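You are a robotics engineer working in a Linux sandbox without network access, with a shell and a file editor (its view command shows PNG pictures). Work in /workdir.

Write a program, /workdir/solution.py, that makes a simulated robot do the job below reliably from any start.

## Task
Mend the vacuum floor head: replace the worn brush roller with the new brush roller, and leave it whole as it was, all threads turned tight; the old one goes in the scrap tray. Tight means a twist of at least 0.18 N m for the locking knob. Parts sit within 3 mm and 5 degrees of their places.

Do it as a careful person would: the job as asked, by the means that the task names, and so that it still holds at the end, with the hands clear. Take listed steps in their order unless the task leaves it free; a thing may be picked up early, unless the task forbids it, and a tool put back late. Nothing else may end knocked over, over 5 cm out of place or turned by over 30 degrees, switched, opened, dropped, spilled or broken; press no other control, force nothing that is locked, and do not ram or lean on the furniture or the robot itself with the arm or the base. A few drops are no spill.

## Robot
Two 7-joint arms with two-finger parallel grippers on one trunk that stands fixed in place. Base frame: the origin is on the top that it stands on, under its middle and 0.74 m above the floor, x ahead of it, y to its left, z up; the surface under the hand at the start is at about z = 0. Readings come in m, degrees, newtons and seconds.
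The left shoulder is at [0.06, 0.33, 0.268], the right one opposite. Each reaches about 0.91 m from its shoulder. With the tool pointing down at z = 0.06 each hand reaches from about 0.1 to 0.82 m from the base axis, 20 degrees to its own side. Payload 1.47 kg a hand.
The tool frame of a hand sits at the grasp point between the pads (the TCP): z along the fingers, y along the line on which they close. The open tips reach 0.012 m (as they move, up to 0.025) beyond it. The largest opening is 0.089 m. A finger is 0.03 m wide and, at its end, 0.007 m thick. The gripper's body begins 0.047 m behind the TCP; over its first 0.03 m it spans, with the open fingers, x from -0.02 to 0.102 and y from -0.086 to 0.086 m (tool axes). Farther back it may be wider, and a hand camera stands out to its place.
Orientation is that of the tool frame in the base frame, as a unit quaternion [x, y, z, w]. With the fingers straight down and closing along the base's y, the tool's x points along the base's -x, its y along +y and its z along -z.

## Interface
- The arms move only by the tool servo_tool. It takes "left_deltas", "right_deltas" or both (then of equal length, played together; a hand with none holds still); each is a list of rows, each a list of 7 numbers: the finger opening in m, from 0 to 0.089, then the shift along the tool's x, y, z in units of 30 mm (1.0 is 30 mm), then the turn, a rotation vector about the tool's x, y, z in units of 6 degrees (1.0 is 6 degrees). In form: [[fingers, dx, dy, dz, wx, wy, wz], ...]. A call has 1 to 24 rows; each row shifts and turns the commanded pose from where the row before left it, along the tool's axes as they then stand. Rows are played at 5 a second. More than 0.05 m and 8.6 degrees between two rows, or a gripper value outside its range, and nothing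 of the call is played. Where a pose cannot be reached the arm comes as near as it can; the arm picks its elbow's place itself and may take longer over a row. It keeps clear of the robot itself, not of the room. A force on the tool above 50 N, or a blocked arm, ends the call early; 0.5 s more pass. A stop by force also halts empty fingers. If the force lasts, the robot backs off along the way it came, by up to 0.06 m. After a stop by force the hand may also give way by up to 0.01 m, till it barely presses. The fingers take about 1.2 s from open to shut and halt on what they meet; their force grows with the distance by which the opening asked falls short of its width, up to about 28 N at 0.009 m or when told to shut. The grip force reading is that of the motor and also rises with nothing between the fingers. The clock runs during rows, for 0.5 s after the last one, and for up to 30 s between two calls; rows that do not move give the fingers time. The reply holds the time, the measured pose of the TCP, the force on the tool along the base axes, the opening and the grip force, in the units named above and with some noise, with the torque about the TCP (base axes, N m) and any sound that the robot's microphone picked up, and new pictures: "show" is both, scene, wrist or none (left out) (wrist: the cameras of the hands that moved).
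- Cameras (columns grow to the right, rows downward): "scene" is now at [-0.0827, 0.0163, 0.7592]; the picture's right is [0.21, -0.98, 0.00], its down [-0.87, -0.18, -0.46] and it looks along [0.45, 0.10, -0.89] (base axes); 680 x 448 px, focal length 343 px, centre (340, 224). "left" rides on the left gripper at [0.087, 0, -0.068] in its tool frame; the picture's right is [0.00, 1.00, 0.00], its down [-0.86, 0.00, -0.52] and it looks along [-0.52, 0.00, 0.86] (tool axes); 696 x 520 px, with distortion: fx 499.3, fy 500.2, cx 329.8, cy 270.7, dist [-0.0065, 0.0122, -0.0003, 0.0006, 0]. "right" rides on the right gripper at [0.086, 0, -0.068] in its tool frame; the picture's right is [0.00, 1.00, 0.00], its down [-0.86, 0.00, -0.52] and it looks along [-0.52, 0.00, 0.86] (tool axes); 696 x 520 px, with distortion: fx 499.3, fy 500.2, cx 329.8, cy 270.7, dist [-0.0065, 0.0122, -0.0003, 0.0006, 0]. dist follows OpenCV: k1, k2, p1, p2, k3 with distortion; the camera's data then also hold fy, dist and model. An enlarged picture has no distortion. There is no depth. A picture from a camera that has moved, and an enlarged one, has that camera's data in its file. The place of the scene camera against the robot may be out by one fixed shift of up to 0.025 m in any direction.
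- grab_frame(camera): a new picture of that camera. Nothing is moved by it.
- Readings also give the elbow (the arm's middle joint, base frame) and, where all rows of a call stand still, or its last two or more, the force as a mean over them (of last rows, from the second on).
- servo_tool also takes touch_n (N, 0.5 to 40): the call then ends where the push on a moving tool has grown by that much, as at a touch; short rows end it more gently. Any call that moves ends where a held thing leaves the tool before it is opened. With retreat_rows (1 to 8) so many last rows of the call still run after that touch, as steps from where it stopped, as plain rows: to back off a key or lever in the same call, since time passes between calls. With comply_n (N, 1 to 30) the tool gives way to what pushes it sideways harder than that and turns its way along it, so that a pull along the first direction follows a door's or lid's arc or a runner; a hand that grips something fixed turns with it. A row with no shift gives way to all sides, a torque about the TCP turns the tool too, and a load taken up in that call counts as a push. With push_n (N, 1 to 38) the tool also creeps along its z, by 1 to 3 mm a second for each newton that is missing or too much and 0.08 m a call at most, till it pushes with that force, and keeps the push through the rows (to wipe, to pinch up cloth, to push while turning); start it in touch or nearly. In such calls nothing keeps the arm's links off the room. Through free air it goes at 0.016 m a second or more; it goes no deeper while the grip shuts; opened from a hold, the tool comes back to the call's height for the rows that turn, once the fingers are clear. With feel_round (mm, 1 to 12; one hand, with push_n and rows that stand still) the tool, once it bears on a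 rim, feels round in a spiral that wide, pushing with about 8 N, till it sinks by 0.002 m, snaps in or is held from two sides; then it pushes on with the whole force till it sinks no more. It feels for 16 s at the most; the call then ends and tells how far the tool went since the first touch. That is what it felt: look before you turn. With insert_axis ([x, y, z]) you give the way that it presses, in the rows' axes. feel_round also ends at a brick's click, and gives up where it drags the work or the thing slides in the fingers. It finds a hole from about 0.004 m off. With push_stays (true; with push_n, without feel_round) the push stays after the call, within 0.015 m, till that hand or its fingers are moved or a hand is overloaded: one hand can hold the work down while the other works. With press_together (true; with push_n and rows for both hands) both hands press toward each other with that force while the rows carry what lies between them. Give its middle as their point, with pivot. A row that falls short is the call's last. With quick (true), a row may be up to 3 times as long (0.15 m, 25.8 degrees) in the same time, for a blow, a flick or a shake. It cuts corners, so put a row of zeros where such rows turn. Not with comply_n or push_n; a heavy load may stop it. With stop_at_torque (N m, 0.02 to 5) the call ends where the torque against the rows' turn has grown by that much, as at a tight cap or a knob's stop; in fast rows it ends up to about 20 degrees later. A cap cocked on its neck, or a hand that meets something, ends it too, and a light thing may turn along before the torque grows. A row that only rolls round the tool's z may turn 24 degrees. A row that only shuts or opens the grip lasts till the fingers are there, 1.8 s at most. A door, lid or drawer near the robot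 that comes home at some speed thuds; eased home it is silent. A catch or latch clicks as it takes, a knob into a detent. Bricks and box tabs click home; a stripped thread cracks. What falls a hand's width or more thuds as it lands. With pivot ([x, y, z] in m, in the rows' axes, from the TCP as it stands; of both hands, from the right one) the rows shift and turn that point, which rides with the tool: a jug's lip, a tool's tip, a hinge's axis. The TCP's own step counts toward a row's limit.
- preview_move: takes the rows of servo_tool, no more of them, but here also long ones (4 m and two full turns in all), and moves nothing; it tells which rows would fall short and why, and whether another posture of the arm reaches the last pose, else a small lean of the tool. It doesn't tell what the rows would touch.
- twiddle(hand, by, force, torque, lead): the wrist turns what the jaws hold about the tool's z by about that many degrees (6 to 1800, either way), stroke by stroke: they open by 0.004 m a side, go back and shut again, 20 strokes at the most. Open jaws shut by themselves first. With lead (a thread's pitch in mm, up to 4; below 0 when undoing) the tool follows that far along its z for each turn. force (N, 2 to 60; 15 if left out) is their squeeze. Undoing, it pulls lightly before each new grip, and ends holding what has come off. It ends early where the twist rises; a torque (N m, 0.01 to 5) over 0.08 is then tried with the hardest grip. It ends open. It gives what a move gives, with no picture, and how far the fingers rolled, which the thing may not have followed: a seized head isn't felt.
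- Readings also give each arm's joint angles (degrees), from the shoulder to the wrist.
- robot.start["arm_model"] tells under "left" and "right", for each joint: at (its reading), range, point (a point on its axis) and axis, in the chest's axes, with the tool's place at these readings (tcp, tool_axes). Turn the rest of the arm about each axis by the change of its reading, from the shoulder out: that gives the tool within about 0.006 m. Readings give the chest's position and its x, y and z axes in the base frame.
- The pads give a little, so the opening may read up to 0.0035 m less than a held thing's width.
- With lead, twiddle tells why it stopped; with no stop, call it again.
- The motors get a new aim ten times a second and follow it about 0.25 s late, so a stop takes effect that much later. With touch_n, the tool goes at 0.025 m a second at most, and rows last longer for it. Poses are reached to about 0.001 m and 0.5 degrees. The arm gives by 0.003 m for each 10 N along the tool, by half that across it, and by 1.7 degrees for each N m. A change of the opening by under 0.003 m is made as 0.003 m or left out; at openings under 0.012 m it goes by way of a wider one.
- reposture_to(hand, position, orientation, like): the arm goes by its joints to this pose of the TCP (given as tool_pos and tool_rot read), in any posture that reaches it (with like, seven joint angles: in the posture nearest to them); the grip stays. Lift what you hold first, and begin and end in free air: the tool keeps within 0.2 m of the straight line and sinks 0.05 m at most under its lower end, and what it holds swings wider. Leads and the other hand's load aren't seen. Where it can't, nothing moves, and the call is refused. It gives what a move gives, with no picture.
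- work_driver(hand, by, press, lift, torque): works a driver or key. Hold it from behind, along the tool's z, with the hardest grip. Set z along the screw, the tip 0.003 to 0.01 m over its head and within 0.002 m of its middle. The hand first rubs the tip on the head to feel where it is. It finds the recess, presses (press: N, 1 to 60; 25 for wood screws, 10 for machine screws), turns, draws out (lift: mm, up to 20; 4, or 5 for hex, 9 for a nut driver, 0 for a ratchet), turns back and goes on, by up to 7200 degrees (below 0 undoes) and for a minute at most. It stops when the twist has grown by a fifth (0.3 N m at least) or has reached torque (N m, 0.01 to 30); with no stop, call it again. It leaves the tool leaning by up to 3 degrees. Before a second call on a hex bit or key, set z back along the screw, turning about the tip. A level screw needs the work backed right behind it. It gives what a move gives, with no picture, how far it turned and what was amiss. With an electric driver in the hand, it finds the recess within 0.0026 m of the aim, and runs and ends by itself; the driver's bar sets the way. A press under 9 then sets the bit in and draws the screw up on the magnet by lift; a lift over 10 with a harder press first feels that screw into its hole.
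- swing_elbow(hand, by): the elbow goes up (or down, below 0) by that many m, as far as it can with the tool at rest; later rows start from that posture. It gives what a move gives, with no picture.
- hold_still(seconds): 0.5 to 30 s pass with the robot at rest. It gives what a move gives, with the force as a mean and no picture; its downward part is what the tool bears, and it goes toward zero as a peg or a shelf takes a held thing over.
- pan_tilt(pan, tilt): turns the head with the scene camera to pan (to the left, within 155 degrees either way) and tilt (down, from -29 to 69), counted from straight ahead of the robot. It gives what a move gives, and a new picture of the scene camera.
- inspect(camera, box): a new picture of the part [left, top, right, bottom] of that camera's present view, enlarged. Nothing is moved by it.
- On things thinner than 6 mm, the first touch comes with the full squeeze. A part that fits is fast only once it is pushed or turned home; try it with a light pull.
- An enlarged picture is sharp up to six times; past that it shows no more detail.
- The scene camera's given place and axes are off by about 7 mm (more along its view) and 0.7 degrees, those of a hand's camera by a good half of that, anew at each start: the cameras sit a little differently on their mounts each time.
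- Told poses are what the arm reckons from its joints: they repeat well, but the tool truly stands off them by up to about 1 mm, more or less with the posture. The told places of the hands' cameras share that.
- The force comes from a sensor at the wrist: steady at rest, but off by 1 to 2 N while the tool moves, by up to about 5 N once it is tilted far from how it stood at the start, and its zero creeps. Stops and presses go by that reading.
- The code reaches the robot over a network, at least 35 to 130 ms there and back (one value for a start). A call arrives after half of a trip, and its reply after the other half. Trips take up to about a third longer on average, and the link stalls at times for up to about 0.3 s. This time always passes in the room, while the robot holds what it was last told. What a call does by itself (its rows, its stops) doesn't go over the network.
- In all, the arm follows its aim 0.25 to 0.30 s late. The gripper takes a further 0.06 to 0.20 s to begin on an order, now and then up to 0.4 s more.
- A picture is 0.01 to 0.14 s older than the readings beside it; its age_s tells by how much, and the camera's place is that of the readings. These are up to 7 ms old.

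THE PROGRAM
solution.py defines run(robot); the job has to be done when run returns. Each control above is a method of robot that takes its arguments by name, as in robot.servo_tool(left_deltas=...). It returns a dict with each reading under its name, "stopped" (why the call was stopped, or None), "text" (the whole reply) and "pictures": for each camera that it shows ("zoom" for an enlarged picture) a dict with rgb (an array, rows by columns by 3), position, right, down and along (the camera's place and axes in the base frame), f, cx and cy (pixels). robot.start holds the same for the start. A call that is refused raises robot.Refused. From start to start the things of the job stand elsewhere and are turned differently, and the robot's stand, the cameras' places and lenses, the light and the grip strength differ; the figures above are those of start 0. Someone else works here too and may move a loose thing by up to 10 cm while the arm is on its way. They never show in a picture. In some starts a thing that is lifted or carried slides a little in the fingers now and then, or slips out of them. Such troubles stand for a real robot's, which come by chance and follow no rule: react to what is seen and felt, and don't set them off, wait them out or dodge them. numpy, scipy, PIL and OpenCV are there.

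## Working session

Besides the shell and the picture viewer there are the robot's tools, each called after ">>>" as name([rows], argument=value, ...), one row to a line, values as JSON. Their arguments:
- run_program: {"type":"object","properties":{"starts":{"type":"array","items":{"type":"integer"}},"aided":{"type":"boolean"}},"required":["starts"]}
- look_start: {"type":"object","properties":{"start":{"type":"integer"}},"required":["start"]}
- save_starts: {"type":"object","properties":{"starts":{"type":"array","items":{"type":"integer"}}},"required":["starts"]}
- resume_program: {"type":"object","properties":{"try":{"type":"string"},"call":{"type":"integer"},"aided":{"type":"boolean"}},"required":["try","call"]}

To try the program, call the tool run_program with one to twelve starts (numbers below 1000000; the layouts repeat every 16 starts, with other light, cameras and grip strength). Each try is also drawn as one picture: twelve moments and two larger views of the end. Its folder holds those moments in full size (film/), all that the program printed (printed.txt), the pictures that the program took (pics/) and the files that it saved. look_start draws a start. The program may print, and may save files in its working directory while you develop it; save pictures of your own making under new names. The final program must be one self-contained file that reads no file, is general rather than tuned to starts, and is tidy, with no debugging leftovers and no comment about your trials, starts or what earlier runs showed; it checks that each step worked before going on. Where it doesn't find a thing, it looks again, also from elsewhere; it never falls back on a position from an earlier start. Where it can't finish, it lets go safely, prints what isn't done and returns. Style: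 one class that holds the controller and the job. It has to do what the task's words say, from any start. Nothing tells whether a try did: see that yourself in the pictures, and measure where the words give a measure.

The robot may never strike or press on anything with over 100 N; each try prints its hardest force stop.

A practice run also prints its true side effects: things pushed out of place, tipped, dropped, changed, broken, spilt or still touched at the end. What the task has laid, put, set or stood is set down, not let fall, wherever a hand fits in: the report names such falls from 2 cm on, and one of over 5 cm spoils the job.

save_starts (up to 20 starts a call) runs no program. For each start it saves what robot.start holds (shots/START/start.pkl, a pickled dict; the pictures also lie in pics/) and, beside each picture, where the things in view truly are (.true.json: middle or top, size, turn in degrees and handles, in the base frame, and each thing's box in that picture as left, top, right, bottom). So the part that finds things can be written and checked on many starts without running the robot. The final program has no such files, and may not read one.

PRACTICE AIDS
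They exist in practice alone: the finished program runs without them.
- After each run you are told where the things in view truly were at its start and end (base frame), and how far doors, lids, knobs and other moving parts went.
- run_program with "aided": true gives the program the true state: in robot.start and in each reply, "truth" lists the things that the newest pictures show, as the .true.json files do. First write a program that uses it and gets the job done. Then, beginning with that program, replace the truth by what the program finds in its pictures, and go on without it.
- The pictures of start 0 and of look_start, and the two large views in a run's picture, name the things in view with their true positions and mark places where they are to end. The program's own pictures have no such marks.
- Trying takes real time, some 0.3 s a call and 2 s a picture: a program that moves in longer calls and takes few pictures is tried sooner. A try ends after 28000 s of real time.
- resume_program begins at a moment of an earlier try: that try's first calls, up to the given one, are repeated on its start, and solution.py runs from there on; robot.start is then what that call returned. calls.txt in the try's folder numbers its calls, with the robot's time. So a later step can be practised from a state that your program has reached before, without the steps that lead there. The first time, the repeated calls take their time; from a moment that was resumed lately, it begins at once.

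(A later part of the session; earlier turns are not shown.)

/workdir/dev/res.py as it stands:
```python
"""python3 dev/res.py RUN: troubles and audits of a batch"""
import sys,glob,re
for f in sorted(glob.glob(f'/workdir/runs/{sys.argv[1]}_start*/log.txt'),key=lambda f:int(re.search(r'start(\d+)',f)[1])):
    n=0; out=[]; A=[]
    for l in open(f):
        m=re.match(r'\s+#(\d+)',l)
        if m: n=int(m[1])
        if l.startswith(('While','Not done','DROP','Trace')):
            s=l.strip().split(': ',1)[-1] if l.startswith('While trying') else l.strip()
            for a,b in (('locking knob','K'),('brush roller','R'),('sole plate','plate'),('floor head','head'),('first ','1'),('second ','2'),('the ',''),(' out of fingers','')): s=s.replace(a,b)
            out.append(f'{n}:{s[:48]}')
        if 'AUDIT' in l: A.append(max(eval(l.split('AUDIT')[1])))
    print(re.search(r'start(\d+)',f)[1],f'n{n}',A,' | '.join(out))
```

```bash
cd /workdir && python3 dev/res.py 038 2>&1 | head -80
```

```text
104 n654 [0.26, 0.34] 261:head isn't where it was | 341:fingers meet something beside plate | 347:plate isn't where it was
112 n662 [0.28, 0.35] 380:plate slipped
115 n663 [0.26, 0.38] 371:plate isn't where it was
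118 n619 [0.34, 0.23] 
124 n673 [0.27, 0.33] 328:worn R doesn't sit in its place
125 n647 [0.27, 0.36] 
126 n698 [0.3, 0.32] 275:plate slipped
127 n868 [0.29, 0.29] 365:new R slipped | 428:fingers meet something beside plate | 433:plate isn't where it was | 520:1K slipped | 560:it doesn't take thread
```

```bash
cd /workdir && cat dev/build.sh && wc -l dev/sight.py dev/job.py && ls
```

```text
if [ "$1" = final ]; then cat dev/sight.py dev/job.py > solution.py; else cat dev/sight.py dev/job.py dev/log.py $1 > solution.py; fi; python3 -c "import solution"
  328 dev/sight.py
  841 dev/job.py
 1169 total
dev
pics
runs
shots
solution.py
start0
```

```bash
cd /workdir && cat dev/job.py
```

```text
# --------------------------------------------------------------------------------------------------- the robot

FLIP = np.diag([-1.0, 1.0, -1.0, 1.0])              # between a hand's pose and the robot's tool frame
SIDE = {"left": 1, "right": -1}
SHOULDER = {hand: np.array([0.06, 0.33 * side]) for hand, side in SIDE.items()}
REST = {hand: frame(0.39, 0.47 * side, 0.42, 180, 20) for hand, side in SIDE.items()}
WRIST = 0.247                                       # from the TCP up to the wrist
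HAND = patch((-0.11, -0.07), (0.03, 0.07))          # the gripper's body and its camera, from above
FINGERS = np.array([[0, -0.023, 0], [0, 0.023, 0]])
KNOB_ROOM = patch((-0.03, -0.03), (0.03, 0.03))     # the room for the fingers round a knob
SWING = patch((-0.10, -0.055), (0.12, 0.055))       # the room for tipping a knob

OPEN = 0.089
CARRY, HOVER = 0.10, 0.17                   # heights of the TCP on its way, with and without a load
ABOVE_ALL = 0.32                            # from this height on, the hand passes over whatever stands on the table
DEEPEST = 0.0455                            # with the TCP any lower, the fingers land on the roller trough's walls
STROKE = 144                                # the wrist turns a knob from this far on one side to the other
LEAD = 0.001 / 360                          # the studs' thread, m a degree
UNTHREADED = 0.0063                         # a knob's height over its seat when it only rests on the thread
TIGHT, TIGHT_ENOUGH = 0.31, 0.27            # N m
GIVE = 0.0004                               # the arm's give along the tool, m a newton
FLAT, LOOSE = (0.02, 0.02, 0, 10, 0, 0), (0.02, 0.02, 0.01, 10, 10, 10)
WEAK, FOUND, SURE = 0.2, 0.33, 0.55         # matches of a fit

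# The two ways in which a loose knob may lie.
ON_FACE = dict(shape=KNOB, lying=0.0, grips=frame(z=[0.0305]), turns=range(0, 360, 15), axes=(1, 1, 1, 0, 0, 0),
               jolts=frame(x=[0]))
ON_RIM = dict(shape=KNOB_ON_RIM, lying=0.0125, grips=frame(z=[0.0235]), turns=(0, 180), axes=(1, 1, 1, 1, 0, 0),
              jolts=frame(yaw=[0, 45, 90, 135]))


class FloorHeadRepair:
    """One hand works at a time. A step that goes wrong raises RuntimeError; it is then tried again from wherever
    the things have got to."""

    def __init__(self, robot):
        self.robot, self.reading = robot, robot.start
        self.hand, self.aim, self.opening, self.held = None, None, OPEN, None
        self.unloaded = self.untwisted = 0.0
        self.fix = {hand: np.zeros(6) for hand in SIDE}
        self.bare, self.low, self.headroom = np.ones((3, *GRID.shape[:2]))
        self.blocked = []                   # (hand, point) where a finger couldn't go in this step
        self.sightings = []                 # where a thing lay each time that a hand set out for it in this step
        self.home = None                    # where the head was found

        self.head = self.thing("floor head", SHELL)
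        self.tray = self.thing("scrap tray", TRAY)
        self.plate = self.thing("sole plate", SOLE, seat=frame(), lying=-0.028, width=0.012, opening=0.032,
                                leeway=0.006, grips=frame(x=-0.012, z=0.060, yaw=[0, 180]))
        self.knobs = [self.thing(f"{name} locking knob", **ON_FACE, postures=(ON_FACE, ON_RIM), is_knob=True,
                                 seat=frame(y=0.05 * s, z=0.032), width=0.025, opening=0.038, upside_down=False)
                      for name, s in zip(("first", "second"), SIDES)]
        self.worn, self.new = (
            self.thing(f"{name} brush roller", shape, seat=frame(x=-0.075, z=0.026, yaw=90), lying=0.018,
                       width=0.036, opening=0.044, leeway=0.01, grips=frame(x=[-0.045, -0.07], z=0.0165),
                       turns=(0, 180), rolls=(0, -9, 9, -16, 16), axes=(1, 1, 1, 1, 1, 0),
                       jolts=frame(x=[0, -0.012, 0.012, -0.026, 0.026, -0.045, 0.045]))
            for name, shape in (("worn", WORN_ROLLER), ("new", NEW_ROLLER)))
        self.new.mounted, self.new.slack = False, LOOSE
        self.things = [self.head, self.tray, self.worn, self.new, self.plate, *self.knobs]

    @staticmethod
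    def thing(name, shape, **traits):
        """seat: its place on the head. lying: its origin's height on the table. grips: hand poses in its own frame.
        turns, rolls: angles at which it is the same. axes: the shifts and turns that show in its outline.
        jolts: further starts for a fit. in_hand: its pose in the hand. lost: its pose is a guess."""
        corners = np.vstack([corners for _, corners in shape])
        usual = dict(name=name, shape=shape, cover=patch(corners.min(0)[:2], corners.max(0)[:2]), seat=None, lying=0.0,
                     turns=(0,), rolls=(0,), axes=1, jolts=frame(x=[0]), slack=FLAT, leeway=0.003, postures=({},),
                     is_knob=False, pose=None, in_hand=None, lost=False, mounted="seat" in traits)
        return SimpleNamespace(**{**usual, **traits})

    # ------------------------------------------------------------------------------------------------- the job

    def run(self):
        steps = [("find the head, the new roller and the tray", self.find_all, None),
                 *((f"calibrate the {hand} camera", self.calibrate, hand) for hand in SIDE),
                 *((f"take off the {knob.name}", self.take_off, knob) for knob in self.knobs),
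                 ("take off the sole plate", self.take_off, self.plate),
                 ("put the worn roller in the scrap tray", self.scrap, self.worn),
                 ("lay the new roller in its seats", self.seat_roller, self.new),
                 ("put the sole plate back", self.seat_plate, self.plate),
                 *((f"screw the {knob.name} on tight", self.screw_on, knob) for knob in self.knobs),
                 ("leave the head where it was", self.put_back, self.head)]
        while steps and self.attempt(*steps[0]):
            steps.pop(0)
        self.attempt("move the hands clear", self.use, None)
        print("Not done: " + "; ".join(name for name, *_ in steps) if steps else "The floor head is mended.")

    def attempt(self, name, step, subject, tries=12):
        self.blocked, self.sightings = [], []
        for _ in range(tries):
            try:
                for thing in self.things:
                    if thing.lost and subject:
                        self.seek(thing)
                step(subject)
                return True
            except (RuntimeError, self.robot.Refused) as trouble:
                print(f"While trying to {name}: {trouble}")
                self.let_go()
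        return False

    def find_all(self, _):
        views = self.survey()
        for thing in (self.head, self.new, self.tray):
            self.settle(thing, self.search(views, thing))
        self.map_table(views)
        self.home = self.head.pose

    def take_off(self, part):
        self.use(self.best_hand(self.head, part) if part.is_knob else self.spot_for_plate()[0])
        self.pick(part)
        if part.mounted and part.is_knob:
            self.unscrew(part)
        self.lift(part)
        self.park(part)

    def scrap(self, part):
        ends = apply(relative(self.tray.pose, self.place_of(part)), np.array([[-0.1, 0, 0], [0.1, 0, 0]]))
        if (abs(ends) < (0.13, 0.03, 0.03)).all():
            return
        self.fetch(part, self.tray)
        goal = self.hover(part, self.tray, frame(z=0.022))
        if self.lower(goal, 0.03) > 0.008:
            raise RuntimeError("the roller is caught on the tray's rim")
        self.release(part.opening)
        self.confirm(part, self.tray, frame(z=0.022), (0.025, 0.025, 0))

    def seat_roller(self, part):
        if part.mounted:
            return
        self.fetch(part, self.head)
        goal = self.hover(part, self.head, raised(part.seat, 0.0035))
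        shifts = frame(x=0.0006 * np.array([0, -2, 2, -1, 1, -3, 3, -4, 4]))
        if all(self.lower(goal @ shift, 0.025, beyond=0) > 0.007 for shift in shifts):
            raise RuntimeError("the roller doesn't go into its seats")
        self.release(part.opening)
        self.confirm(part, self.head, part.seat, (0.004, 0.004, 0.005))
        part.mounted = True

    def seat_plate(self, part):
        self.fetch(part, self.head)
        goal = self.hover(part, self.head, part.seat)
        if self.lower(goal, 0.025) > 0.003 and self.feel_for_hole(goal) > 0.004:
            raise RuntimeError("the plate doesn't find its studs")
        self.release(part.opening)
        self.confirm(part, self.head, part.seat, (0.002, 0.002, 0.0025))
        part.mounted = True

    def put_back(self, head):
        """Slides the head back by the plate's rib if the work has shifted or turned it far."""
        if not self.has_strayed():
            return
        self.use(self.best_hand(head))
        self.pick(self.plate)
        grip, head.lost = relative(head.pose, self.aim), True
        self.follow(line(self.aim, self.home @ grip, 0.004, 2), touch_n=15)
        head.pose = frame(*(self.pose() @ np.linalg.inv(grip))[:2, 3], 0, angles(self.pose())[0] - angles(grip)[0])
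        self.release(self.plate.opening)
        self.track(head, self.look_down(), FLAT)
        if self.has_strayed():
            raise RuntimeError("it doesn't slide back")

    def has_strayed(self):
        distance, angle = apart(self.home, self.head.pose)
        return distance > 0.035 or angle > 22

    # ------------------------------------------------------------------------------------------------- threads

    def unscrew(self, knob):
        """Turns the gripped knob until a light pull finds it free."""
        stud, turned, tight = self.aim[:3, 3].copy(), 0, True
        for _ in range(14):
            if tight:
                for force in (12, 13, 14):
                    self.bear(-20, force)
                self.ease()
            start = self.twist()
            tight = tight and self.turn(-24, 6) or self.turn(-STROKE - self.twist(), 24)
            turned += start - self.twist()
            if not tight and not self.is_threaded():
                return
            self.regrip(knob, stud + (0, 0, min(turned * LEAD, UNTHREADED)), STROKE)
        raise RuntimeError("it doesn't come off its stud")

    def start_thread(self, knob):
        """Sets the knob on its stud and keeps hold of it until it has taken the thread."""
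        if knob.upside_down or knob.shape is KNOB_ON_RIM:
            self.turn_over(knob)
        self.fetch(knob, self.head)
        goal = self.hover(knob, self.head, raised(knob.seat, UNTHREADED))
        if self.lower(goal, 0.022) > 0.002 and self.feel_for_hole(goal) > 0.004:
            raise RuntimeError("it doesn't find its stud")
        self.bear(0, 4)
        self.turn(STROKE - self.twist(), 12)
        self.bear(0, 0)
        if not self.is_threaded():
            knob.upside_down = True
            raise RuntimeError("it doesn't take the thread")
        knob.mounted, self.held = True, None

    def screw_on(self, knob):
        """Runs the knob down on the plate and twists it tight."""
        if knob.mounted:
            self.use(self.best_hand(self.head, knob))
            self.pick(knob, -STROKE)
        else:
            self.start_thread(knob)
        stud = np.r_[self.aim[:2, 3], (knob.seat @ knob.grips[0])[2, 3]]
        for _ in range(14):
            if self.turn(STROKE - self.twist(), 12):
                if self.twist() > STROKE - 60:
                    self.regrip(knob, stud, 0)
                if self.twist_tight():
                    break
            self.regrip(knob, stud, -STROKE)
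        else:
            raise RuntimeError("it doesn't get tight")
        self.release(knob.opening)
        self.confirm(knob, self.head, knob.seat, (0, 0, 0.003))

    def twist_tight(self):
        """Turns on in small steps and tells whether two of them took the full torque."""
        torques = [0.0, 0.0]
        while sorted(torques)[-2] < TIGHT and len(torques) < 22:
            self.bear(3, 10 + len(torques) / 2)
            torques.append(self.read("moment")[2] - self.untwisted)
        self.ease()
        return sorted(torques)[-2] >= TIGHT_ENOUGH

    def along_thread(self, start, angle, step):
        """Poses that turn the hand with the knob, clockwise from above if angle is positive."""
        turns = np.linspace(0, angle, int(abs(angle) / step * 0.999) + 2)[1:]
        return list(start @ frame(z=-turns * LEAD, yaw=-turns))

    def turn(self, angle, step):
        """Turns a knob that runs freely. Tells whether it has come up against something."""
        return self.follow(self.along_thread(self.aim, angle, step), stop_at_torque=0.1)

    def bear(self, angle, force):
        """Turns slowly while pressing on the knob with that force, which keeps the head from turning along."""
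        pressed = raised(self.aim, GIVE * np.clip(self.read("contact_force")[2] - self.unloaded - force, -14, 2))
        self.follow([pressed] + self.along_thread(pressed, angle, 4))

    def ease(self):
        self.follow([level(self.aim, self.pose()[2, 3])] * 2)

    def is_threaded(self):
        """Pulls lightly on the knob."""
        start = self.aim
        stopped = self.follow(line(start, raised(start, 0.005), 0.001), touch_n=2.5)
        if stopped or self.read("contact_force")[2] < self.unloaded - 1.5:
            self.follow([start])
            return True
        return False

    def regrip(self, knob, place, twist):
        """Lets go of the knob, turns the wrist back to that twist and grips again with the TCP at that place."""
        self.set_opening(0.036)
        start, back = frame(*place, angles(self.aim)[0]), twist - self.twist()
        self.follow([start, *start @ frame(yaw=-np.linspace(0, back, int(abs(back) / 23.9) + 2)[1:])])
        self.move(self.aim, within=0.001)
        self.grip(knob)

    def twist(self):
        """The last joint's angle, counted clockwise from above."""
        return -SIDE[self.hand] * self.read("joint angles")[6]

    # ------------------------------------------------------------------------------------ picking and placing

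    def fetch(self, part, base):
        """Takes the part up in a hand that can bring it to base, by way of the table if neither hand reaches both."""
        hand = self.best_hand(part, base)
        if self.stretch(hand, part) > 0.3:
            self.use(self.best_hand(part))
            self.pick(part)
            self.lift(part)
            self.park(part, near=(part.pose[:2, 3] + base.pose[:2, 3]) / 2)
            hand = self.best_hand(part, base)
        self.use(hand)
        self.pick(part)
        self.lift(part)

    def turn_over(self, knob):
        """Tips a knob that has tumbled from its rim onto a face, or from one face by way of its rim onto the other."""
        back, forward = (frame(pitch=pitch) @ frame(z=0.0235) for pitch in (-20, 62))
        hand, spot = self.free_spot(self.free_cells(knob), SWING, [back, forward, frame(x=WRIST)], knob.pose[:2, 3],
< truncated lines 291-564 >
...g and other.pose is not None and not other.mounted
                  and (other.seat is None) != (thing.seat is None)]
        others += [part for part in (self.worn, self.new) if part.mounted and thing.is_knob]
        solids = [solid for other in others for solid in placed(self.shape_of(other), self.place_of(other))]
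        behind, before = ([], solids) if thing.seat is None else (solids, [])
        return fit(views, self.shape_of(thing), start, np.multiply(slack, thing.axes), behind, before, **options)

    def best_fit(self, views, thing, start, slack):
        """Fits the thing from start and, unless that is good, with a wider reach from each of its jolts."""
        pose, match = self.fit_thing(views, thing, start, slack)
        for jolt in thing.jolts:
            if match < 0.7:
                wider = self.fit_thing(views, thing, start @ jolt, slack, reaches=(36, 18, 8, 4))
                pose, match = max((pose, match), wider, key=lambda result: result[1])
        return pose, match

    def track(self, thing, view, slack, known=False):
        """Brings the thing's pose up to date. It must be about where it was; if just there, a weak match will do.
        Against a place that is known, only a sure match counts."""
        pose, match = self.best_fit([view], thing, thing.pose, slack)
        if known and match < SURE:
            return
        thing.lost = match < (FOUND if apart(pose, thing.pose)[0] > 0.003 else WEAK)
        if thing.lost:
            raise RuntimeError(f"the {thing.name} isn't where it was")
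        thing.pose = pose

    def track_held(self, view):
        """Notes it if the held part has slid in the fingers."""
        part = self.held
        pose, match = self.best_fit([view], part, self.pose() @ part.in_hand, (0.01, 0.001, 0.01, 0, 5, 0))
        in_hand = relative(self.pose(), pose)
        distance, angle = apart(part.in_hand, in_hand)
        if match > SURE and (distance > 0.002 or angle > 1.5):
            part.in_hand = in_hand
        return match > WEAK

    def confirm(self, part, base, seat, tolerance):
        """Checks from above that the part that was just let go lies in its seat, along the axes with a tolerance."""
        part.lost = base.lost = True
        view = self.look_down()
        self.track(base, view, FLAT)
        pose, match = self.best_fit([view], part, base.pose @ seat, (*tolerance, 5, 0, 0))
        if match < FOUND or (abs(relative(base.pose @ seat, pose)[:3, 3]) > np.add(tolerance, 1e-6)).any():
            raise RuntimeError(f"the {part.name} doesn't sit in its place")
        part.pose, part.lost = base.pose @ seat, False

    def seek(self, thing):
        """Looks for a thing round where it was, then over the whole table, and again round where it turns up."""
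        thing.pose, thing.lost = self.place_of(thing), True
        for _ in range(2):
            self.use(self.best_hand(thing))
            place = thing.pose[:2, 3]
            finds = self.search([self.look_at(np.r_[place, 0.02], twist, 0.36) for twist in (-40, 40)], thing)
            if all(match < SURE for match, _ in finds):
                finds += self.search(self.survey(), thing)
            self.settle(thing, finds)
            if thing.seat is not None:
                x, y, z = abs(relative(self.head.pose @ thing.seat, thing.pose)[:3, 3])
                thing.mounted = max(x, y) < 0.004 and z < (0.009 if thing.is_knob else 0.004)
            if np.linalg.norm(thing.pose[:2, 3] - place) < 0.1:
                break
        thing.lost = False

    def search(self, views, thing):
        """The ways in which the thing may lie in the views, on the table or on the head, with their matches."""
        heights, slack = ((0,), FLAT) if thing.seat is None else ((0, 0.03), LOOSE)
        twins = [self.place_of(twin) for twin in self.knobs if thing.is_knob and twin is not thing]
        finds = [(0.0, {})]
        for posture in thing.postures:
            vars(thing).update(posture)
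            starts = [start for height in heights
                      for start in candidates(views, self.shape_of(thing), thing.lying + height, self.low)]
            if thing.lost:
                starts += [thing.pose] if thing.seat is None else [thing.pose, self.head.pose @ thing.seat]
            for pose, match in (self.best_fit(views, thing, start, slack) for start in starts):
                if all(apart(pose, twin)[0] > 0.015 for twin in twins):
                    finds.append((match - 0.15 * (posture is ON_RIM), dict(posture, pose=pose)))
        return finds

    @staticmethod
    def settle(thing, finds):
        match, traits = max(finds, key=lambda find: find[0])
        if match < FOUND:
            raise RuntimeError(f"the {thing.name} is not to be seen")
        vars(thing).update(traits)

    def calibrate(self, hand):
        """Finds where the hand's camera truly sits, from views of the head from four sides."""
        if self.stretch(hand, self.head) > 0.27:
            return
        self.use(hand)
        point = apply(self.head.pose, np.array([[-0.035, 0, 0.03]]))[0]
        views = [self.look_at(point, *place)
                 for place in ((-130, 0.28, 0.07), (-45, 0.21, -0.05), (45, 0.28, -0.07), (130, 0.21, 0.05))]
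        self.head.pose, match = self.fit_thing(views, self.head, self.head.pose, FLAT,
                                               reaches=(24, 14, 7, 4, 4), calibrate=True)
        if match < 0.62:
            self.head.lost, self.fix[hand][:] = True, 0
            raise RuntimeError("the views of the head don't agree")

    # -------------------------------------------------------------------------------------------------- moving

    def best_hand(self, *things):
        return min(SIDE, key=lambda hand: sum(self.stretch(hand, thing) for thing in things))

    def hands_for(self, thing):
        """The hands that reach the thing, each with a cost."""
        return {hand: 20 * self.stretch(hand, thing) for hand in SIDE
                if self.stretch(hand, thing) < 0.25 or hand == self.best_hand(thing)}

    def stretch(self, hand, thing):
        """How far the thing lies from the middle of the hand's range; more near the other arm and after failures."""
        place = self.place_of(thing)[:2, 3]
        own, other = np.linalg.norm(place - SHOULDER[hand] * [[1, 1], [1, -1]], axis=1)
        failures = sum(which == hand and np.linalg.norm(place - spot) < 0.12 for which, spot in self.blocked)
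        return abs(own - 0.44) + 4 * max(0.22 - other, 0) + 0.03 * failures

    def shun(self, pose):
        self.blocked += [(self.hand, finger[:2]) for finger in apply(pose, FINGERS)]

    def use(self, hand):
        """Makes this the working hand, after the other one has gone up and aside."""
        if hand == self.hand:
            return
        if self.hand:
            self.set_opening(OPEN, wait=False)
            self.travel(REST[self.hand], tidy=True)
        self.hand, self.opening = hand, OPEN
        self.aim = self.pose() if hand else None

    def heading(self, place):
        away = place - SHOULDER[self.hand]
        return np.degrees(np.arctan2(away[..., 1], away[..., 0]))

    def bearing(self, poses):
        """The wrist's distance and heading from the shoulder, and its twist, with the arm in its plain posture."""
        wrist = poses[..., :2, 3] + WRIST * poses[..., :2, 2]
        heading = self.heading(wrist)
        return np.linalg.norm(wrist - SHOULDER[self.hand], axis=-1), heading, wrap(heading - angles(poses)[0] - 180)

    def strain(self, poses):
        radius, heading, twist = self.bearing(poses)
        tcp, camera = poses[..., :2, 3], poses[..., :2, 3] - 0.087 * poses[..., :2, 0]
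        other_arm, trunk = (np.minimum(np.linalg.norm(tcp - foot, axis=-1),
                                       np.linalg.norm(camera - foot, axis=-1) + 0.05)
                            for foot in (SHOULDER[self.hand] * (1, -1), 0))
        excess = [(0.25 - radius) / 0.025, (radius - 0.6) / 0.04, (abs(twist) - 110) / 15, (abs(twist) - 162) / 2,
                  (abs(heading) - 100) / 10, (0.28 - other_arm) / 0.017, (0.19 - trunk) / 0.025]
        fingers = apply(poses, FINGERS)[..., :2]
        blocked = sum((np.linalg.norm(fingers - spot, axis=-1) < 0.012).sum(-1) for _, spot in self.blocked)
        return (np.maximum(excess, 0) ** 2).sum(0) + 15 * blocked

    def cost(self, poses, clearance=0.025):
        """How badly each pose suits the arm, and how much of the hand and its load comes near tall things."""
        cover = np.vstack([HAND, apply(self.held.in_hand, self.held.cover)]) if self.held else HAND
        lack = np.maximum(clearance - read_map(self.headroom, apply(poses, cover)), 0) * (poses[:, 2, 3:] < ABOVE_ALL)
        return self.strain(poses) + lack.sum(1) / clearance + (lack.max(1) / 0.01) ** 2

    def travel(self, goal, tidy=False):
        """Goes up, across and down to goal. With tidy the arm is brought back to its plain posture on the way."""
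        height = CARRY if self.held else HOVER
        start, end = (at_least(pose, height) for pose in (self.aim, goal))
        self.move(start)
        route = self.route(start, end)
        for first in range(0, len(route), 4):
            if self.follow(route[first:first + 4]):
                break
            self.tuck_elbow()
        if tidy or not self.held and not self.is_at(end):
            self.reposture(end)
        self.move(goal)

    def tuck_elbow(self):
        """Raises an elbow that has drifted out to the side, where a wall may stand."""
        if SIDE[self.hand] * (self.read("elbow")[1] - SHOULDER[self.hand][1]) > 0.085:
            try:
                self.reading = self.robot.swing_elbow(hand=self.hand, by=0.15)
            except self.robot.Refused:
                pass

    def route(self, start, end):
        """A way across that turns the way round that the wrist allows, and is bent bit by bit to keep clear."""
        (_, heading_a, twist_a), (_, heading_b, twist_b) = self.bearing(start), self.bearing(end)
        a, b = (np.r_[pose[:3, 3], angles(pose)] for pose in (start, end))
        b[3] = a[3] + (heading_b - heading_a) - (twist_b - twist_a)
        t, orders = np.linspace(0, 1, 25)[:, None], np.arange(1, 5)
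        waves, sizes = np.sin(np.pi * t * orders) / orders, np.array([0.06, 0.06, 0, 30, 0, 0])
        bend, chance = np.zeros((len(orders), 6)), np.random.default_rng(0)
        for spread in np.geomspace(1, 0.08, 14):
            bends = np.r_[[bend], bend + spread * chance.normal(size=(60, *bend.shape)) * (sizes > 0)]
            ways = frame(*(a + t * (b - a) + waves @ bends * sizes).reshape(-1, 6).T)
            costs = self.cost(ways, 0.05).reshape(len(bends), -1).mean(1) + 0.08 * (bends ** 2).sum((1, 2))
            costs += 1000 * (abs(np.diff(self.bearing(ways)[2].reshape(len(bends), -1))) > 180).any(1)
            bend, poses = bends[costs.argmin()], ways.reshape(len(bends), -1, 4, 4)[costs.argmin()]
        fine = [pose for before, after in zip(poses, poses[1:]) for pose in line(before, after, 0.006, 1.5)]
        path = [start]
        for pose, following in zip(fine, fine[1:]):
            distance, angle = apart(path[-1], following)
            if distance > 0.025 or angle > 8.4:
                path.append(pose)
        return path[1:] + [end]

    def reposture(self, pose):
        """Goes to the pose in the arm's plain posture; after a failure, with the elbow out to one side or the other."""
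        _, heading, twist = self.bearing(pose)
        elbow = (0, -60, 60)[len(self.blocked) // len(FINGERS) % 3]
        plain = [-SIDE[self.hand] * float(heading) - elbow, 0, elbow, 120, 0, 60, -SIDE[self.hand] * float(twist)]
        turn = Rotation.from_matrix((pose @ FLIP)[:3, :3]).as_quat().tolist()
        try:
            self.reading = self.robot.reposture_to(hand=self.hand, position=pose[:3, 3].tolist(), orientation=turn,
                                                   like=plain)
        except self.robot.Refused:
            return
        self.aim = self.pose() if self.reading["stopped"] else pose
        if self.reading["stopped"]:
            raise RuntimeError(self.reading["stopped"])

    def move(self, goal, step=0.025, within=0.002):
        """A straight move through free air, made good if the hand doesn't arrive. High up, near the goal will do."""
        for tolerance in (within, 0.002, 0.002):
            if not np.allclose(self.aim, goal, atol=1e-6):
                self.follow(line(self.aim, goal, step))
            if not self.is_at(goal, tolerance):
                self.follow([goal] * 2)
            if self.is_at(goal, tolerance):
                return
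            if np.linalg.norm(self.read("contact_force")) > 5:
                raise RuntimeError("the hand is held up on its way")
            self.aim = self.pose()
        if self.aim[2, 3] < CARRY - 0.005 or apart(self.aim, goal)[0] > 0.05:
            self.shun(goal)
            raise RuntimeError("the hand doesn't get there")

    def is_at(self, goal, tolerance=0.002):
        distance, angle = apart(self.pose(), goal)
        return distance < tolerance and angle < 1

    def set_opening(self, opening, wait=True):
        self.opening = opening
        if wait:
            self.follow([self.aim])

    def follow(self, poses, **options):
        """Plays a row to each pose. Tells whether a touch or torque that was asked for ended it early."""
        for first in range(0, len(poses), 24):
            rows = []
            for pose in poses[first:first + 24]:
                step = relative(self.aim @ FLIP, pose @ FLIP)
                turn = Rotation.from_matrix(step[:3, :3]).as_rotvec(degrees=True)
                rows.append(np.r_[self.opening, step[:3, 3] / 0.03, turn / 6].round(6).tolist())
                self.aim = pose
            self.reading = self.robot.servo_tool(**{f"{self.hand}_deltas": rows}, **options)
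            stop = self.reading["stopped"]
            if stop or "push_n" in options:
                self.aim = self.pose()
            if self.held and (self.read("finger_gap") < self.held.width - 0.005 or "left the tool" in (stop or "")):
                part, self.held = self.held, None
                part.pose, part.lost = self.pose() @ part.in_hand, True
                raise RuntimeError(f"the {part.name} slipped out of the fingers")
            if stop and "other arm" not in stop and not options.keys() & {"touch_n", "stop_at_torque", "feel_round"}:
                mark(self.headroom, HAND, self.aim, 0)
                raise RuntimeError(stop)
            if stop:
                return True
        return False

    def read(self, name):
        return self.reading[f"{self.hand}_{name}"]

    def pose(self):
        tool = frame(*self.read("tool_pos"))
        tool[:3, :3] = Rotation.from_quat(self.read("tool_rot")).as_matrix()
        return tool @ FLIP


def run(robot):
    FloorHeadRepair(robot).run()
```

```bash
cd /workdir && cat dev/sight.py
```

```text
"""Replaces the worn brush roller of a vacuum floor head.

Things are found by fitting models of their shapes to the hand cameras' pictures. Poses are 4 x 4 matrices in the
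base frame. A hand's pose has its origin at the TCP, z up along the fingers and x the way its camera looks.
"""
import copy
import itertools
from types import SimpleNamespace

import cv2
import numpy as np
from scipy.optimize import least_squares
from scipy.spatial.transform import Rotation


# ---------------------------------------------------------------------------------------------------- geometry

def frame(x=0.0, y=0.0, z=0.0, yaw=0.0, pitch=0.0, roll=0.0):
    """A pose from m and degrees, or a stack of poses where lists of numbers are given."""
    numbers = np.stack(np.broadcast_arrays(x, y, z, yaw, pitch, roll), -1).astype(float)
    pose = np.zeros((*numbers.shape[:-1], 4, 4)) + np.eye(4)
    pose[..., :3, :3] = Rotation.from_euler("ZYX", numbers[..., 3:], degrees=True).as_matrix()
    pose[..., :3, 3] = numbers[..., :3]
    return pose


def apply(pose, points):
    return points @ pose[..., :3, :3].swapaxes(-1, -2) + pose[..., None, :3, 3]


def relative(base, pose):
    return np.linalg.inv(base) @ pose


def raised(pose, by):
    return frame(z=by) @ pose


def level(pose, height):
    return raised(pose, height - pose[2, 3])


def at_least(pose, height):
    return level(pose, max(height, pose[2, 3]))


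def angles(pose):
    """Yaw, pitch and roll in degrees."""
    return Rotation.from_matrix(pose[..., :3, :3]).as_euler("ZYX", degrees=True).T


def apart(a, b):
    """Distance (m) and angle (degrees) between two poses."""
    step = relative(a, b)
    return np.linalg.norm(step[:3, 3]), np.degrees(Rotation.from_matrix(step[:3, :3]).magnitude())


def wrap(angle):
    return (angle + 180) % 360 - 180


def line(start, end, step, turn=8.0):
    """Poses from start (left out) to end, at most step (m) and turn (degrees) apart."""
    distance, angle = apart(start, end)
    shares = np.linspace(0, 1, int(max(distance / step, angle / turn) * 0.999) + 2)[1:, None]
    change = relative(start, end)
    poses = frame(*(shares * change[:3, 3]).T)
    poses[:, :3, :3] = Rotation.from_rotvec(shares * Rotation.from_matrix(change[:3, :3]).as_rotvec()).as_matrix()
    return list(start @ poses)


def patch(low, high):
    """Points that cover a level rectangle."""
    axes = [np.linspace(a, b, int((b - a) / 0.02) + 2) for a, b in zip(low, high)]
    return np.array(list(itertools.product(*axes, [0.0])))


# ------------------------------------------------------------------------------------------------------ shapes
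# A shape is a list of convex solids (colour, corners), the hindmost first. Measures are given in mm.

TABLE, BODY, PLATE, YELLOW, ORANGE, WORN, RED, JOURNAL, STEEL, HIDDEN = range(10)
COLOURS = np.float32([[196, 186, 150], [56, 55, 53], [156, 158, 155], [205, 175, 60], [155, 75, 27], [97, 90, 76],
                      [155, 57, 52], [140, 140, 140], [130, 130, 124], [40, 40, 40]])
SIDES = (-1, 1)


def block(colour, x, y, z):
    return colour, np.array(list(itertools.product(x, y, z))) / 1000


def drum(colour, axis, span, centre, radius):
    turn = np.linspace(0, 2 * np.pi, 24, endpoint=False)
    ring = np.c_[np.cos(turn), np.sin(turn)] * radius + centre
    return colour, np.vstack([np.insert(ring, axis, end, axis=1) for end in span]) / 1000


def merged(*solids):
    return solids[0][0], np.vstack([corners for _, corners in solids])


def roller(colour):
    return [merged(drum(colour, 0, (-102.5, 102.5), (0, 0), 18), drum(colour, 0, (-103.9, 103.9), (0, 0), 16.6)),
            *(drum(JOURNAL, 0, (103.9 * s, 119 * s), (0, 0), 10) for s in SIDES)]


def placed(shape, pose):
    return [(colour, apply(pose, corners)) for colour, corners in shape]


# The head and its sole plate have their origin on the table between the studs, with x toward the neck.
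DECK = (-44, 24.3), (-99, 99)
SHELL = [block(BODY, *DECK, (2, 27.5)), drum(BODY, 0, (44.5, 84.6), (0, 19.1), 14.9),
         drum(BODY, 0, (24.3, 44.5), (0, 19.1), 17.6),
         *(drum(BODY, 1, (100.4 * s, 115.5 * s), (-4.1, 25.1), 23.7) for s in SIDES),
         block(BODY, (-109.8, -40.4), (-124.6, 124.6), (1, 28)),
         *(block(BODY, (-106, -44.4), (108.2 * s, 124.7 * s), (1, 38)) for s in SIDES)]
STUDS = [drum(STEEL, 2, (27.5, 44), (0, 50 * s), 2.5) for s in SIDES]
BARS = [((-109.7, -95.2), (-124.7, 124.7)), ((-55, -36.3), (-124.7, 124.7)),
        *(((-109.7, -36.3), (106.1 * s, 124.7 * s)) for s in SIDES)]
SOLE_RIM = [block(BODY, (-36, 18), (-75, 75), (28, 32)), *(block(BODY, x, y, (38.3, 42)) for x, y in BARS)]
SOLE = [block(PLATE, (-36, 18), (-75, 75), (32,)), *(block(PLATE, x, y, (42,)) for x, y in BARS)]
KNOB = [drum(YELLOW, 2, (1.2, 12.9), (0, 0), 12.6)]
KNOB_ON_RIM = [drum(YELLOW, 0, (-5.8, 5.8), (0, 0), 12.6)]
WORN_ROLLER, NEW_ROLLER = roller(WORN), roller(ORANGE)
TRAY = [merged(block(RED, (-139.3, 139.3), (-35, 35), (3, 30)), block(RED, (-132, 132), (-42.3, 42.3), (3, 30)))]


# ------------------------------------------------------------------------------------------------------ vision

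MIX = np.float32([[1 / 3, 2, 0], [1 / 3, -2, 2], [1 / 3, 0, -2]])
CELL = 0.004
CORNER = np.array([-0.1, -0.9])
GRID = CORNER + CELL * np.stack(np.meshgrid(np.arange(225), np.arange(450)), -1)


def features(rgb):
    """Log brightness and two log colour ratios: shading changes only the first."""
    return np.log(np.float32(rgb) + 16) @ MIX


SHADES = features(COLOURS)


def tip_reach(gap):
    """How far the finger tips stand beyond the TCP at this opening."""
    return np.sqrt(0.055 ** 2 - (gap / 2 - 0.009) ** 2) - 0.0295


def make_view(picture, hand_pose, gap, fix):
    """A picture ready for measuring. fix corrects the camera's told place; hidden marks the fingers and the rim."""
    lens = np.array([[picture["f"], 0, picture["cx"]], [0, picture.get("fy", picture["f"]), picture["cy"]], [0, 0, 1]])
    rgb = cv2.undistort(np.asarray(picture["rgb"]), lens, np.array(picture.get("dist", np.zeros(5)), float))
    told = np.eye(4)
    told[:3] = np.column_stack([picture[key] for key in ("right", "down", "along", "position")])
    view = SimpleNamespace(lens=lens, told=told, fix=fix, rgb=cv2.GaussianBlur(np.float32(rgb), (0, 0), 0.8),
                           hidden=np.ones(rgb.shape[:2], np.uint8))
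    view.hidden[4:-4, 4:-4] = 0
    tip, half = -1000 * tip_reach(gap), 500 * gap
    for s in SIDES:
        for _, corners in (block(HIDDEN, (-17, 17), (s * (half - 1.5), s * (half + 10)), (tip - 1.5, tip + 60)),
                           block(HIDDEN, (-17, 17), (s * half, s * (half + 17)), (tip + 18, tip + 60)),
                           block(HIDDEN, (-12, 12), (s * half, s * (half + 30)), (tip + 40, tip + 60))):
            cv2.fillConvexPoly(view.hidden, cv2.convexHull(np.int32(project(view, apply(hand_pose, corners)))), 1)
    return view


def project(view, points, fix=None):
    camera = view.told @ frame(*(view.fix if fix is None else fix))
    rays = (points - camera[:3, 3]) @ camera[:3, :3] @ view.lens.T
    return rays[..., :2] / np.maximum(rays[..., 2:], 0.01)


def sample(image, pixels, mode=cv2.INTER_LINEAR):
    return cv2.remap(image, np.float32(pixels), None, mode, borderMode=cv2.BORDER_REPLICATE)


def paint(shape, to_pixels, size):
    """Draws a shape: gives an image of colour numbers and each solid's outline as numbers of its corners."""
    labels, outlines = np.zeros(size, np.uint8), []
    for colour, corners in shape:
        pixels = np.float32(np.clip(to_pixels(corners), -3000, 3000))
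        outlines.append(cv2.convexHull(pixels, returnPoints=False)[:, 0])
        cv2.fillConvexPoly(labels, np.int32(np.round(pixels[outlines[-1]] * 16)), colour, shift=4)
    return labels, outlines


def outline(view, shape, pose, behind, before):
    """The visible outline of a shape: its points, their normals in the picture, the colour step across them, and
    where a shine may turn that step round."""
    camera = relative(pose, view.told)[0, 3]  # a journal is in front of its roller when seen from beyond that end
    shape = sorted(shape, key=lambda solid: camera / solid[1][0, 0] - 1 if solid[0] == JOURNAL else 0)
    cover = [(HIDDEN, corners) for _, corners in before]
    labels, hulls = paint([*behind, *placed(shape, pose), *cover], lambda p: project(view, p), view.hidden.shape)
    labels[view.hidden > 0] = HIDDEN
    a, b, colour = map(np.concatenate, zip(*((corners[hull], corners[np.roll(hull, -1)], np.full(len(hull), colour))
                                             for (colour, corners), hull in zip(shape, hulls[len(behind):]))))
    along = project(view, apply(pose, b)) - project(view, apply(pose, a))
    length = np.linalg.norm(along, axis=1) + 1e-9
    count = np.clip(np.round(length / 6), 1, 150).astype(int)
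    edge = np.repeat(np.arange(len(a)), count)
    share = (np.arange(len(edge)) - np.repeat(np.cumsum(count) - count, count) + 0.5) / count[edge]
    points = a[edge] + (b - a)[edge] * share[:, None]
    normals = (along[:, ::-1] * (1, -1) / length[:, None])[edge]
    across = project(view, apply(pose, points)) + normals * np.array([-2, 2, 4])[:, None, None]
    inner, outer, farther = sample(labels, across, cv2.INTER_NEAREST)
    step = SHADES[inner] - SHADES[outer]
    keep = (inner == colour[edge]) & (outer == farther) & (outer < STEEL) & (np.linalg.norm(step, axis=1) > 0.3)
    keep &= (inner != BODY) | (points[:, 2] > 0.012)  # lower down, the dark body merges with its shadow
    keep &= (inner != JOURNAL) | (outer != TABLE)     # and a journal mirrors the table
    shiny = np.isin(inner, (WORN, JOURNAL)) & np.isin(outer, (BODY, PLATE, WORN))
    return points[keep], normals[keep], step[keep], shiny[keep]


def find_edges(view, shape, pose, behind, before, reach):
    """Pairs the outline's points with picture edges of the right colours within reach (pixels).
    Gives the points, their normals, the edges' pixels and which of them were found."""
    points, normals, step, shiny = outline(view, shape, pose, behind, before)
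    if not len(points):
        return points, normals, normals, np.zeros(0, bool)
    pixels = project(view, apply(pose, points))
    step[np.linalg.norm(step[:, 1:], axis=1) > 1.2 * abs(step[:, 0]), 0] = 0
    offsets = np.arange(-reach - 4, reach + 5)
    across = pixels[:, None] + normals[:, None] * offsets[:, None]
    seen = sum(sample(view.rgb, across + normals[:, None, ::-1] * (t, -t)) for t in (-2, 0, 2)) / 3 + 16
    profile = np.einsum("nsc,nc->ns", seen / seen.mean(1, keepdims=True) @ MIX, step / (step ** 2).sum(1)[:, None])
    slope, rise = profile[:, 2:-4] - profile[:, 4:-2], profile[:, :-8] - profile[:, 8:]
    sign = np.where(shiny[:, None], np.sign(slope), 1)
    slope, rise = slope * sign, rise * sign[:, 1:-1]
    peak = (slope[:, 1:-1] >= slope[:, :-2]) & (slope[:, 1:-1] > slope[:, 2:])
    merit = peak * np.minimum(slope[:, 1:-1], np.minimum(rise, 0.6)) * (1 - 0.5 * (offsets[4:-4] / reach) ** 2)
    best = merit.argmax(1)
    low, top, high = (slope[np.arange(len(best)), best + i] for i in range(3))
    shift = offsets[4:-4][best] + np.clip((high - low) / (4 * top - 2 * low - 2 * high + 1e-9), -0.5, 0.5)
    return points, normals, pixels + normals * shift[:, None], merit.max(1) > 0.08


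def fit(views, shape, start, slack, behind=(), before=(), reaches=(14, 7, 4), calibrate=False):
    """Moves a shape onto the edges in the views; slack tells how free it is along and about its own axes.
    With calibrate the camera's fix is fitted too. Gives the pose and the match: the share of the outline that
    lies on edges, taken along whichever of the shape's level axes is borne out less."""
    scale = np.r_[slack, np.array([0.005, 0.005, 0.008, 0.6, 0.6, 0.6]) * calibrate]
    state, free = np.r_[np.zeros(6), views[0].fix], scale > 0

    def errors(numbers):
        pose, fix = start @ frame(*numbers[:6]), numbers[6:] if calibrate else None
        return np.concatenate([((project(view, apply(pose, points), fix) - pixels) * normals).sum(1)
                               for view, (points, normals, pixels, _) in zip(views, edges)])

    def misfit(x):
        state[free] = x * scale[free]
        return np.r_[errors(state)[found], 0.5 * x]

    for reach in reaches:
        edges = [find_edges(view, shape, start @ frame(*state[:6]), behind, before, reach) for view in views]
        found = np.concatenate([edge[3] for edge in edges])
        if found.sum() < 12:
            return start, 0.0
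        misfit(least_squares(misfit, state[free] / scale[free], loss="cauchy", f_scale=reach / 4, max_nfev=15).x)
        if calibrate:
            views[0].fix[:] = state[6:]
    left = errors(state)
    weights = [(errors(state + 0.001 * np.eye(12)[axis]) - left) ** 2 for axis in (0, 1)]
    return start @ frame(*state[:6]), min(w[found & (abs(left) < 2.5)].sum() / (w.sum() + 1) for w in weights)


def split_table(view):
    """Which pixels show bare table (the large, smooth, beige regions), and each pixel's colour against the table's."""
    colours = features(cv2.GaussianBlur(view.rgb, (0, 0), 1.3))
    change = np.linalg.norm(np.dstack(np.gradient(colours * np.float32([1, 0.6, 0.6]), axis=(0, 1))), axis=2)
    smooth = np.uint8((change < 0.006 + 2 * np.median(change)) & (view.hidden == 0))
    count, regions, stats, _ = cv2.connectedComponentsWithStats(cv2.erode(smooth, np.ones((5, 5))), connectivity=4)
    area = stats[:, cv2.CC_STAT_AREA] * (np.arange(count) > 0)
    mean = np.stack([np.bincount(regions.ravel(), colours[..., c].ravel()) for c in range(3)], 1) / stats[:, -1:]
    main = np.argmax(area * np.clip(mean[:, 2], 0.01, 0.6) * (mean[:, 1] < 0.5))
    alike = (area > 8000) & (abs(mean - mean[main]) < (0.9, 0.15, 0.15)).all(1)
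    table = alike[regions] & (abs(colours - mean[main])[..., 1:] < 0.3).all(2)
    sums = cv2.blur(cv2.blur(np.dstack([colours, np.ones_like(change)]) * table[..., None], (101, 101)), (101, 101))
    local = (sums[..., :3] + 0.01 * mean[main]) / (sums[..., 3:] + 0.01)
    return cv2.dilate(np.uint8(table), np.ones((7, 7))), np.float32(colours - local)


def from_above(view, image, height):
    """An image of the view laid on the grid at that height, and which cells the view shows."""
    pixels = project(view, np.insert(GRID, 2, height, axis=2))
    return sample(image, pixels), sample(view.hidden, pixels, cv2.INTER_NEAREST) == 0


def read_map(cells, points):
    column, row = np.moveaxis(np.int32(np.clip((points[..., :2] - CORNER) / CELL + 0.5, 0, (224, 449))), -1, 0)
    return cells[row, column]


def mark(cells, points, pose, value):
    cv2.fillConvexPoly(cells, cv2.convexHull(np.int32((apply(pose, points)[:, :2] - CORNER) / CELL + 0.5)), value)


def distance_map(free):
    return cv2.distanceTransform(np.uint8(free), cv2.DIST_L2, 5) * CELL


def candidates(views, shape, height, allowed):
    """Level poses at which the colours in the views look most like the shape, with its origin at that height."""
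    corners = np.vstack([corners for _, corners in shape])
    labels, _ = paint(shape, lambda p: p[:, :2] / CELL + 50, (101, 101))
    colours = [colour for colour in np.unique(labels) if TABLE < colour < JOURNAL]
    usual = SHADES[colours] - SHADES[TABLE]
    likeness, seen = np.zeros((*GRID.shape[:2], len(colours)), np.float32), 0
    for view in views:
        table, contrast = split_table(view)
        top, shown = from_above(view, np.dstack([contrast, table]), height + 0.8 * corners[:, 2].max())
        spreads = np.array([0.35, 0.15, 0.15]) + 0.25 * abs(usual) * (0, 1, 1)
        like = np.exp(-0.5 * (((top[..., None, :3] - usual) / spreads) ** 2).sum(-1))
        likeness += like * (1 - top[..., 3:]) * shown[..., None]
        seen = seen + shown
    likeness /= np.maximum(seen, 1)[..., None]
    size = int(np.linalg.norm(corners[:, :2], axis=1).max() / CELL) + 5
    yaws, scores = np.arange(0, 360 if size > 10 else 1, 6), []
    for yaw in yaws:
        labels, _ = paint(placed(shape, frame(yaw=yaw)), lambda p: p[:, :2] / CELL + size, (2 * size + 1,) * 2)
        ring = (cv2.dilate(labels, np.ones((7, 7))) > 0) & (cv2.dilate(labels, np.ones((3, 3))) == 0)
        kernels = [(labels == c) / max((labels == c).sum(), 1) - 0.7 * ring / ring.sum() for c in colours]
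        scores.append(sum(cv2.filter2D(likeness[..., i], -1, np.float32(kernel)) for i, kernel in enumerate(kernels)))
    score, best = np.max(scores, 0) * allowed / len(colours), np.argmax(scores, 0)
    for _ in range(3):
        cell = np.unravel_index(score.argmax(), score.shape)
        if score[cell] > 0.08:
            yield frame(*GRID[cell], height, yaws[best[cell]])
        score[np.linalg.norm(GRID - GRID[cell], axis=2) < 0.03] = 0
```

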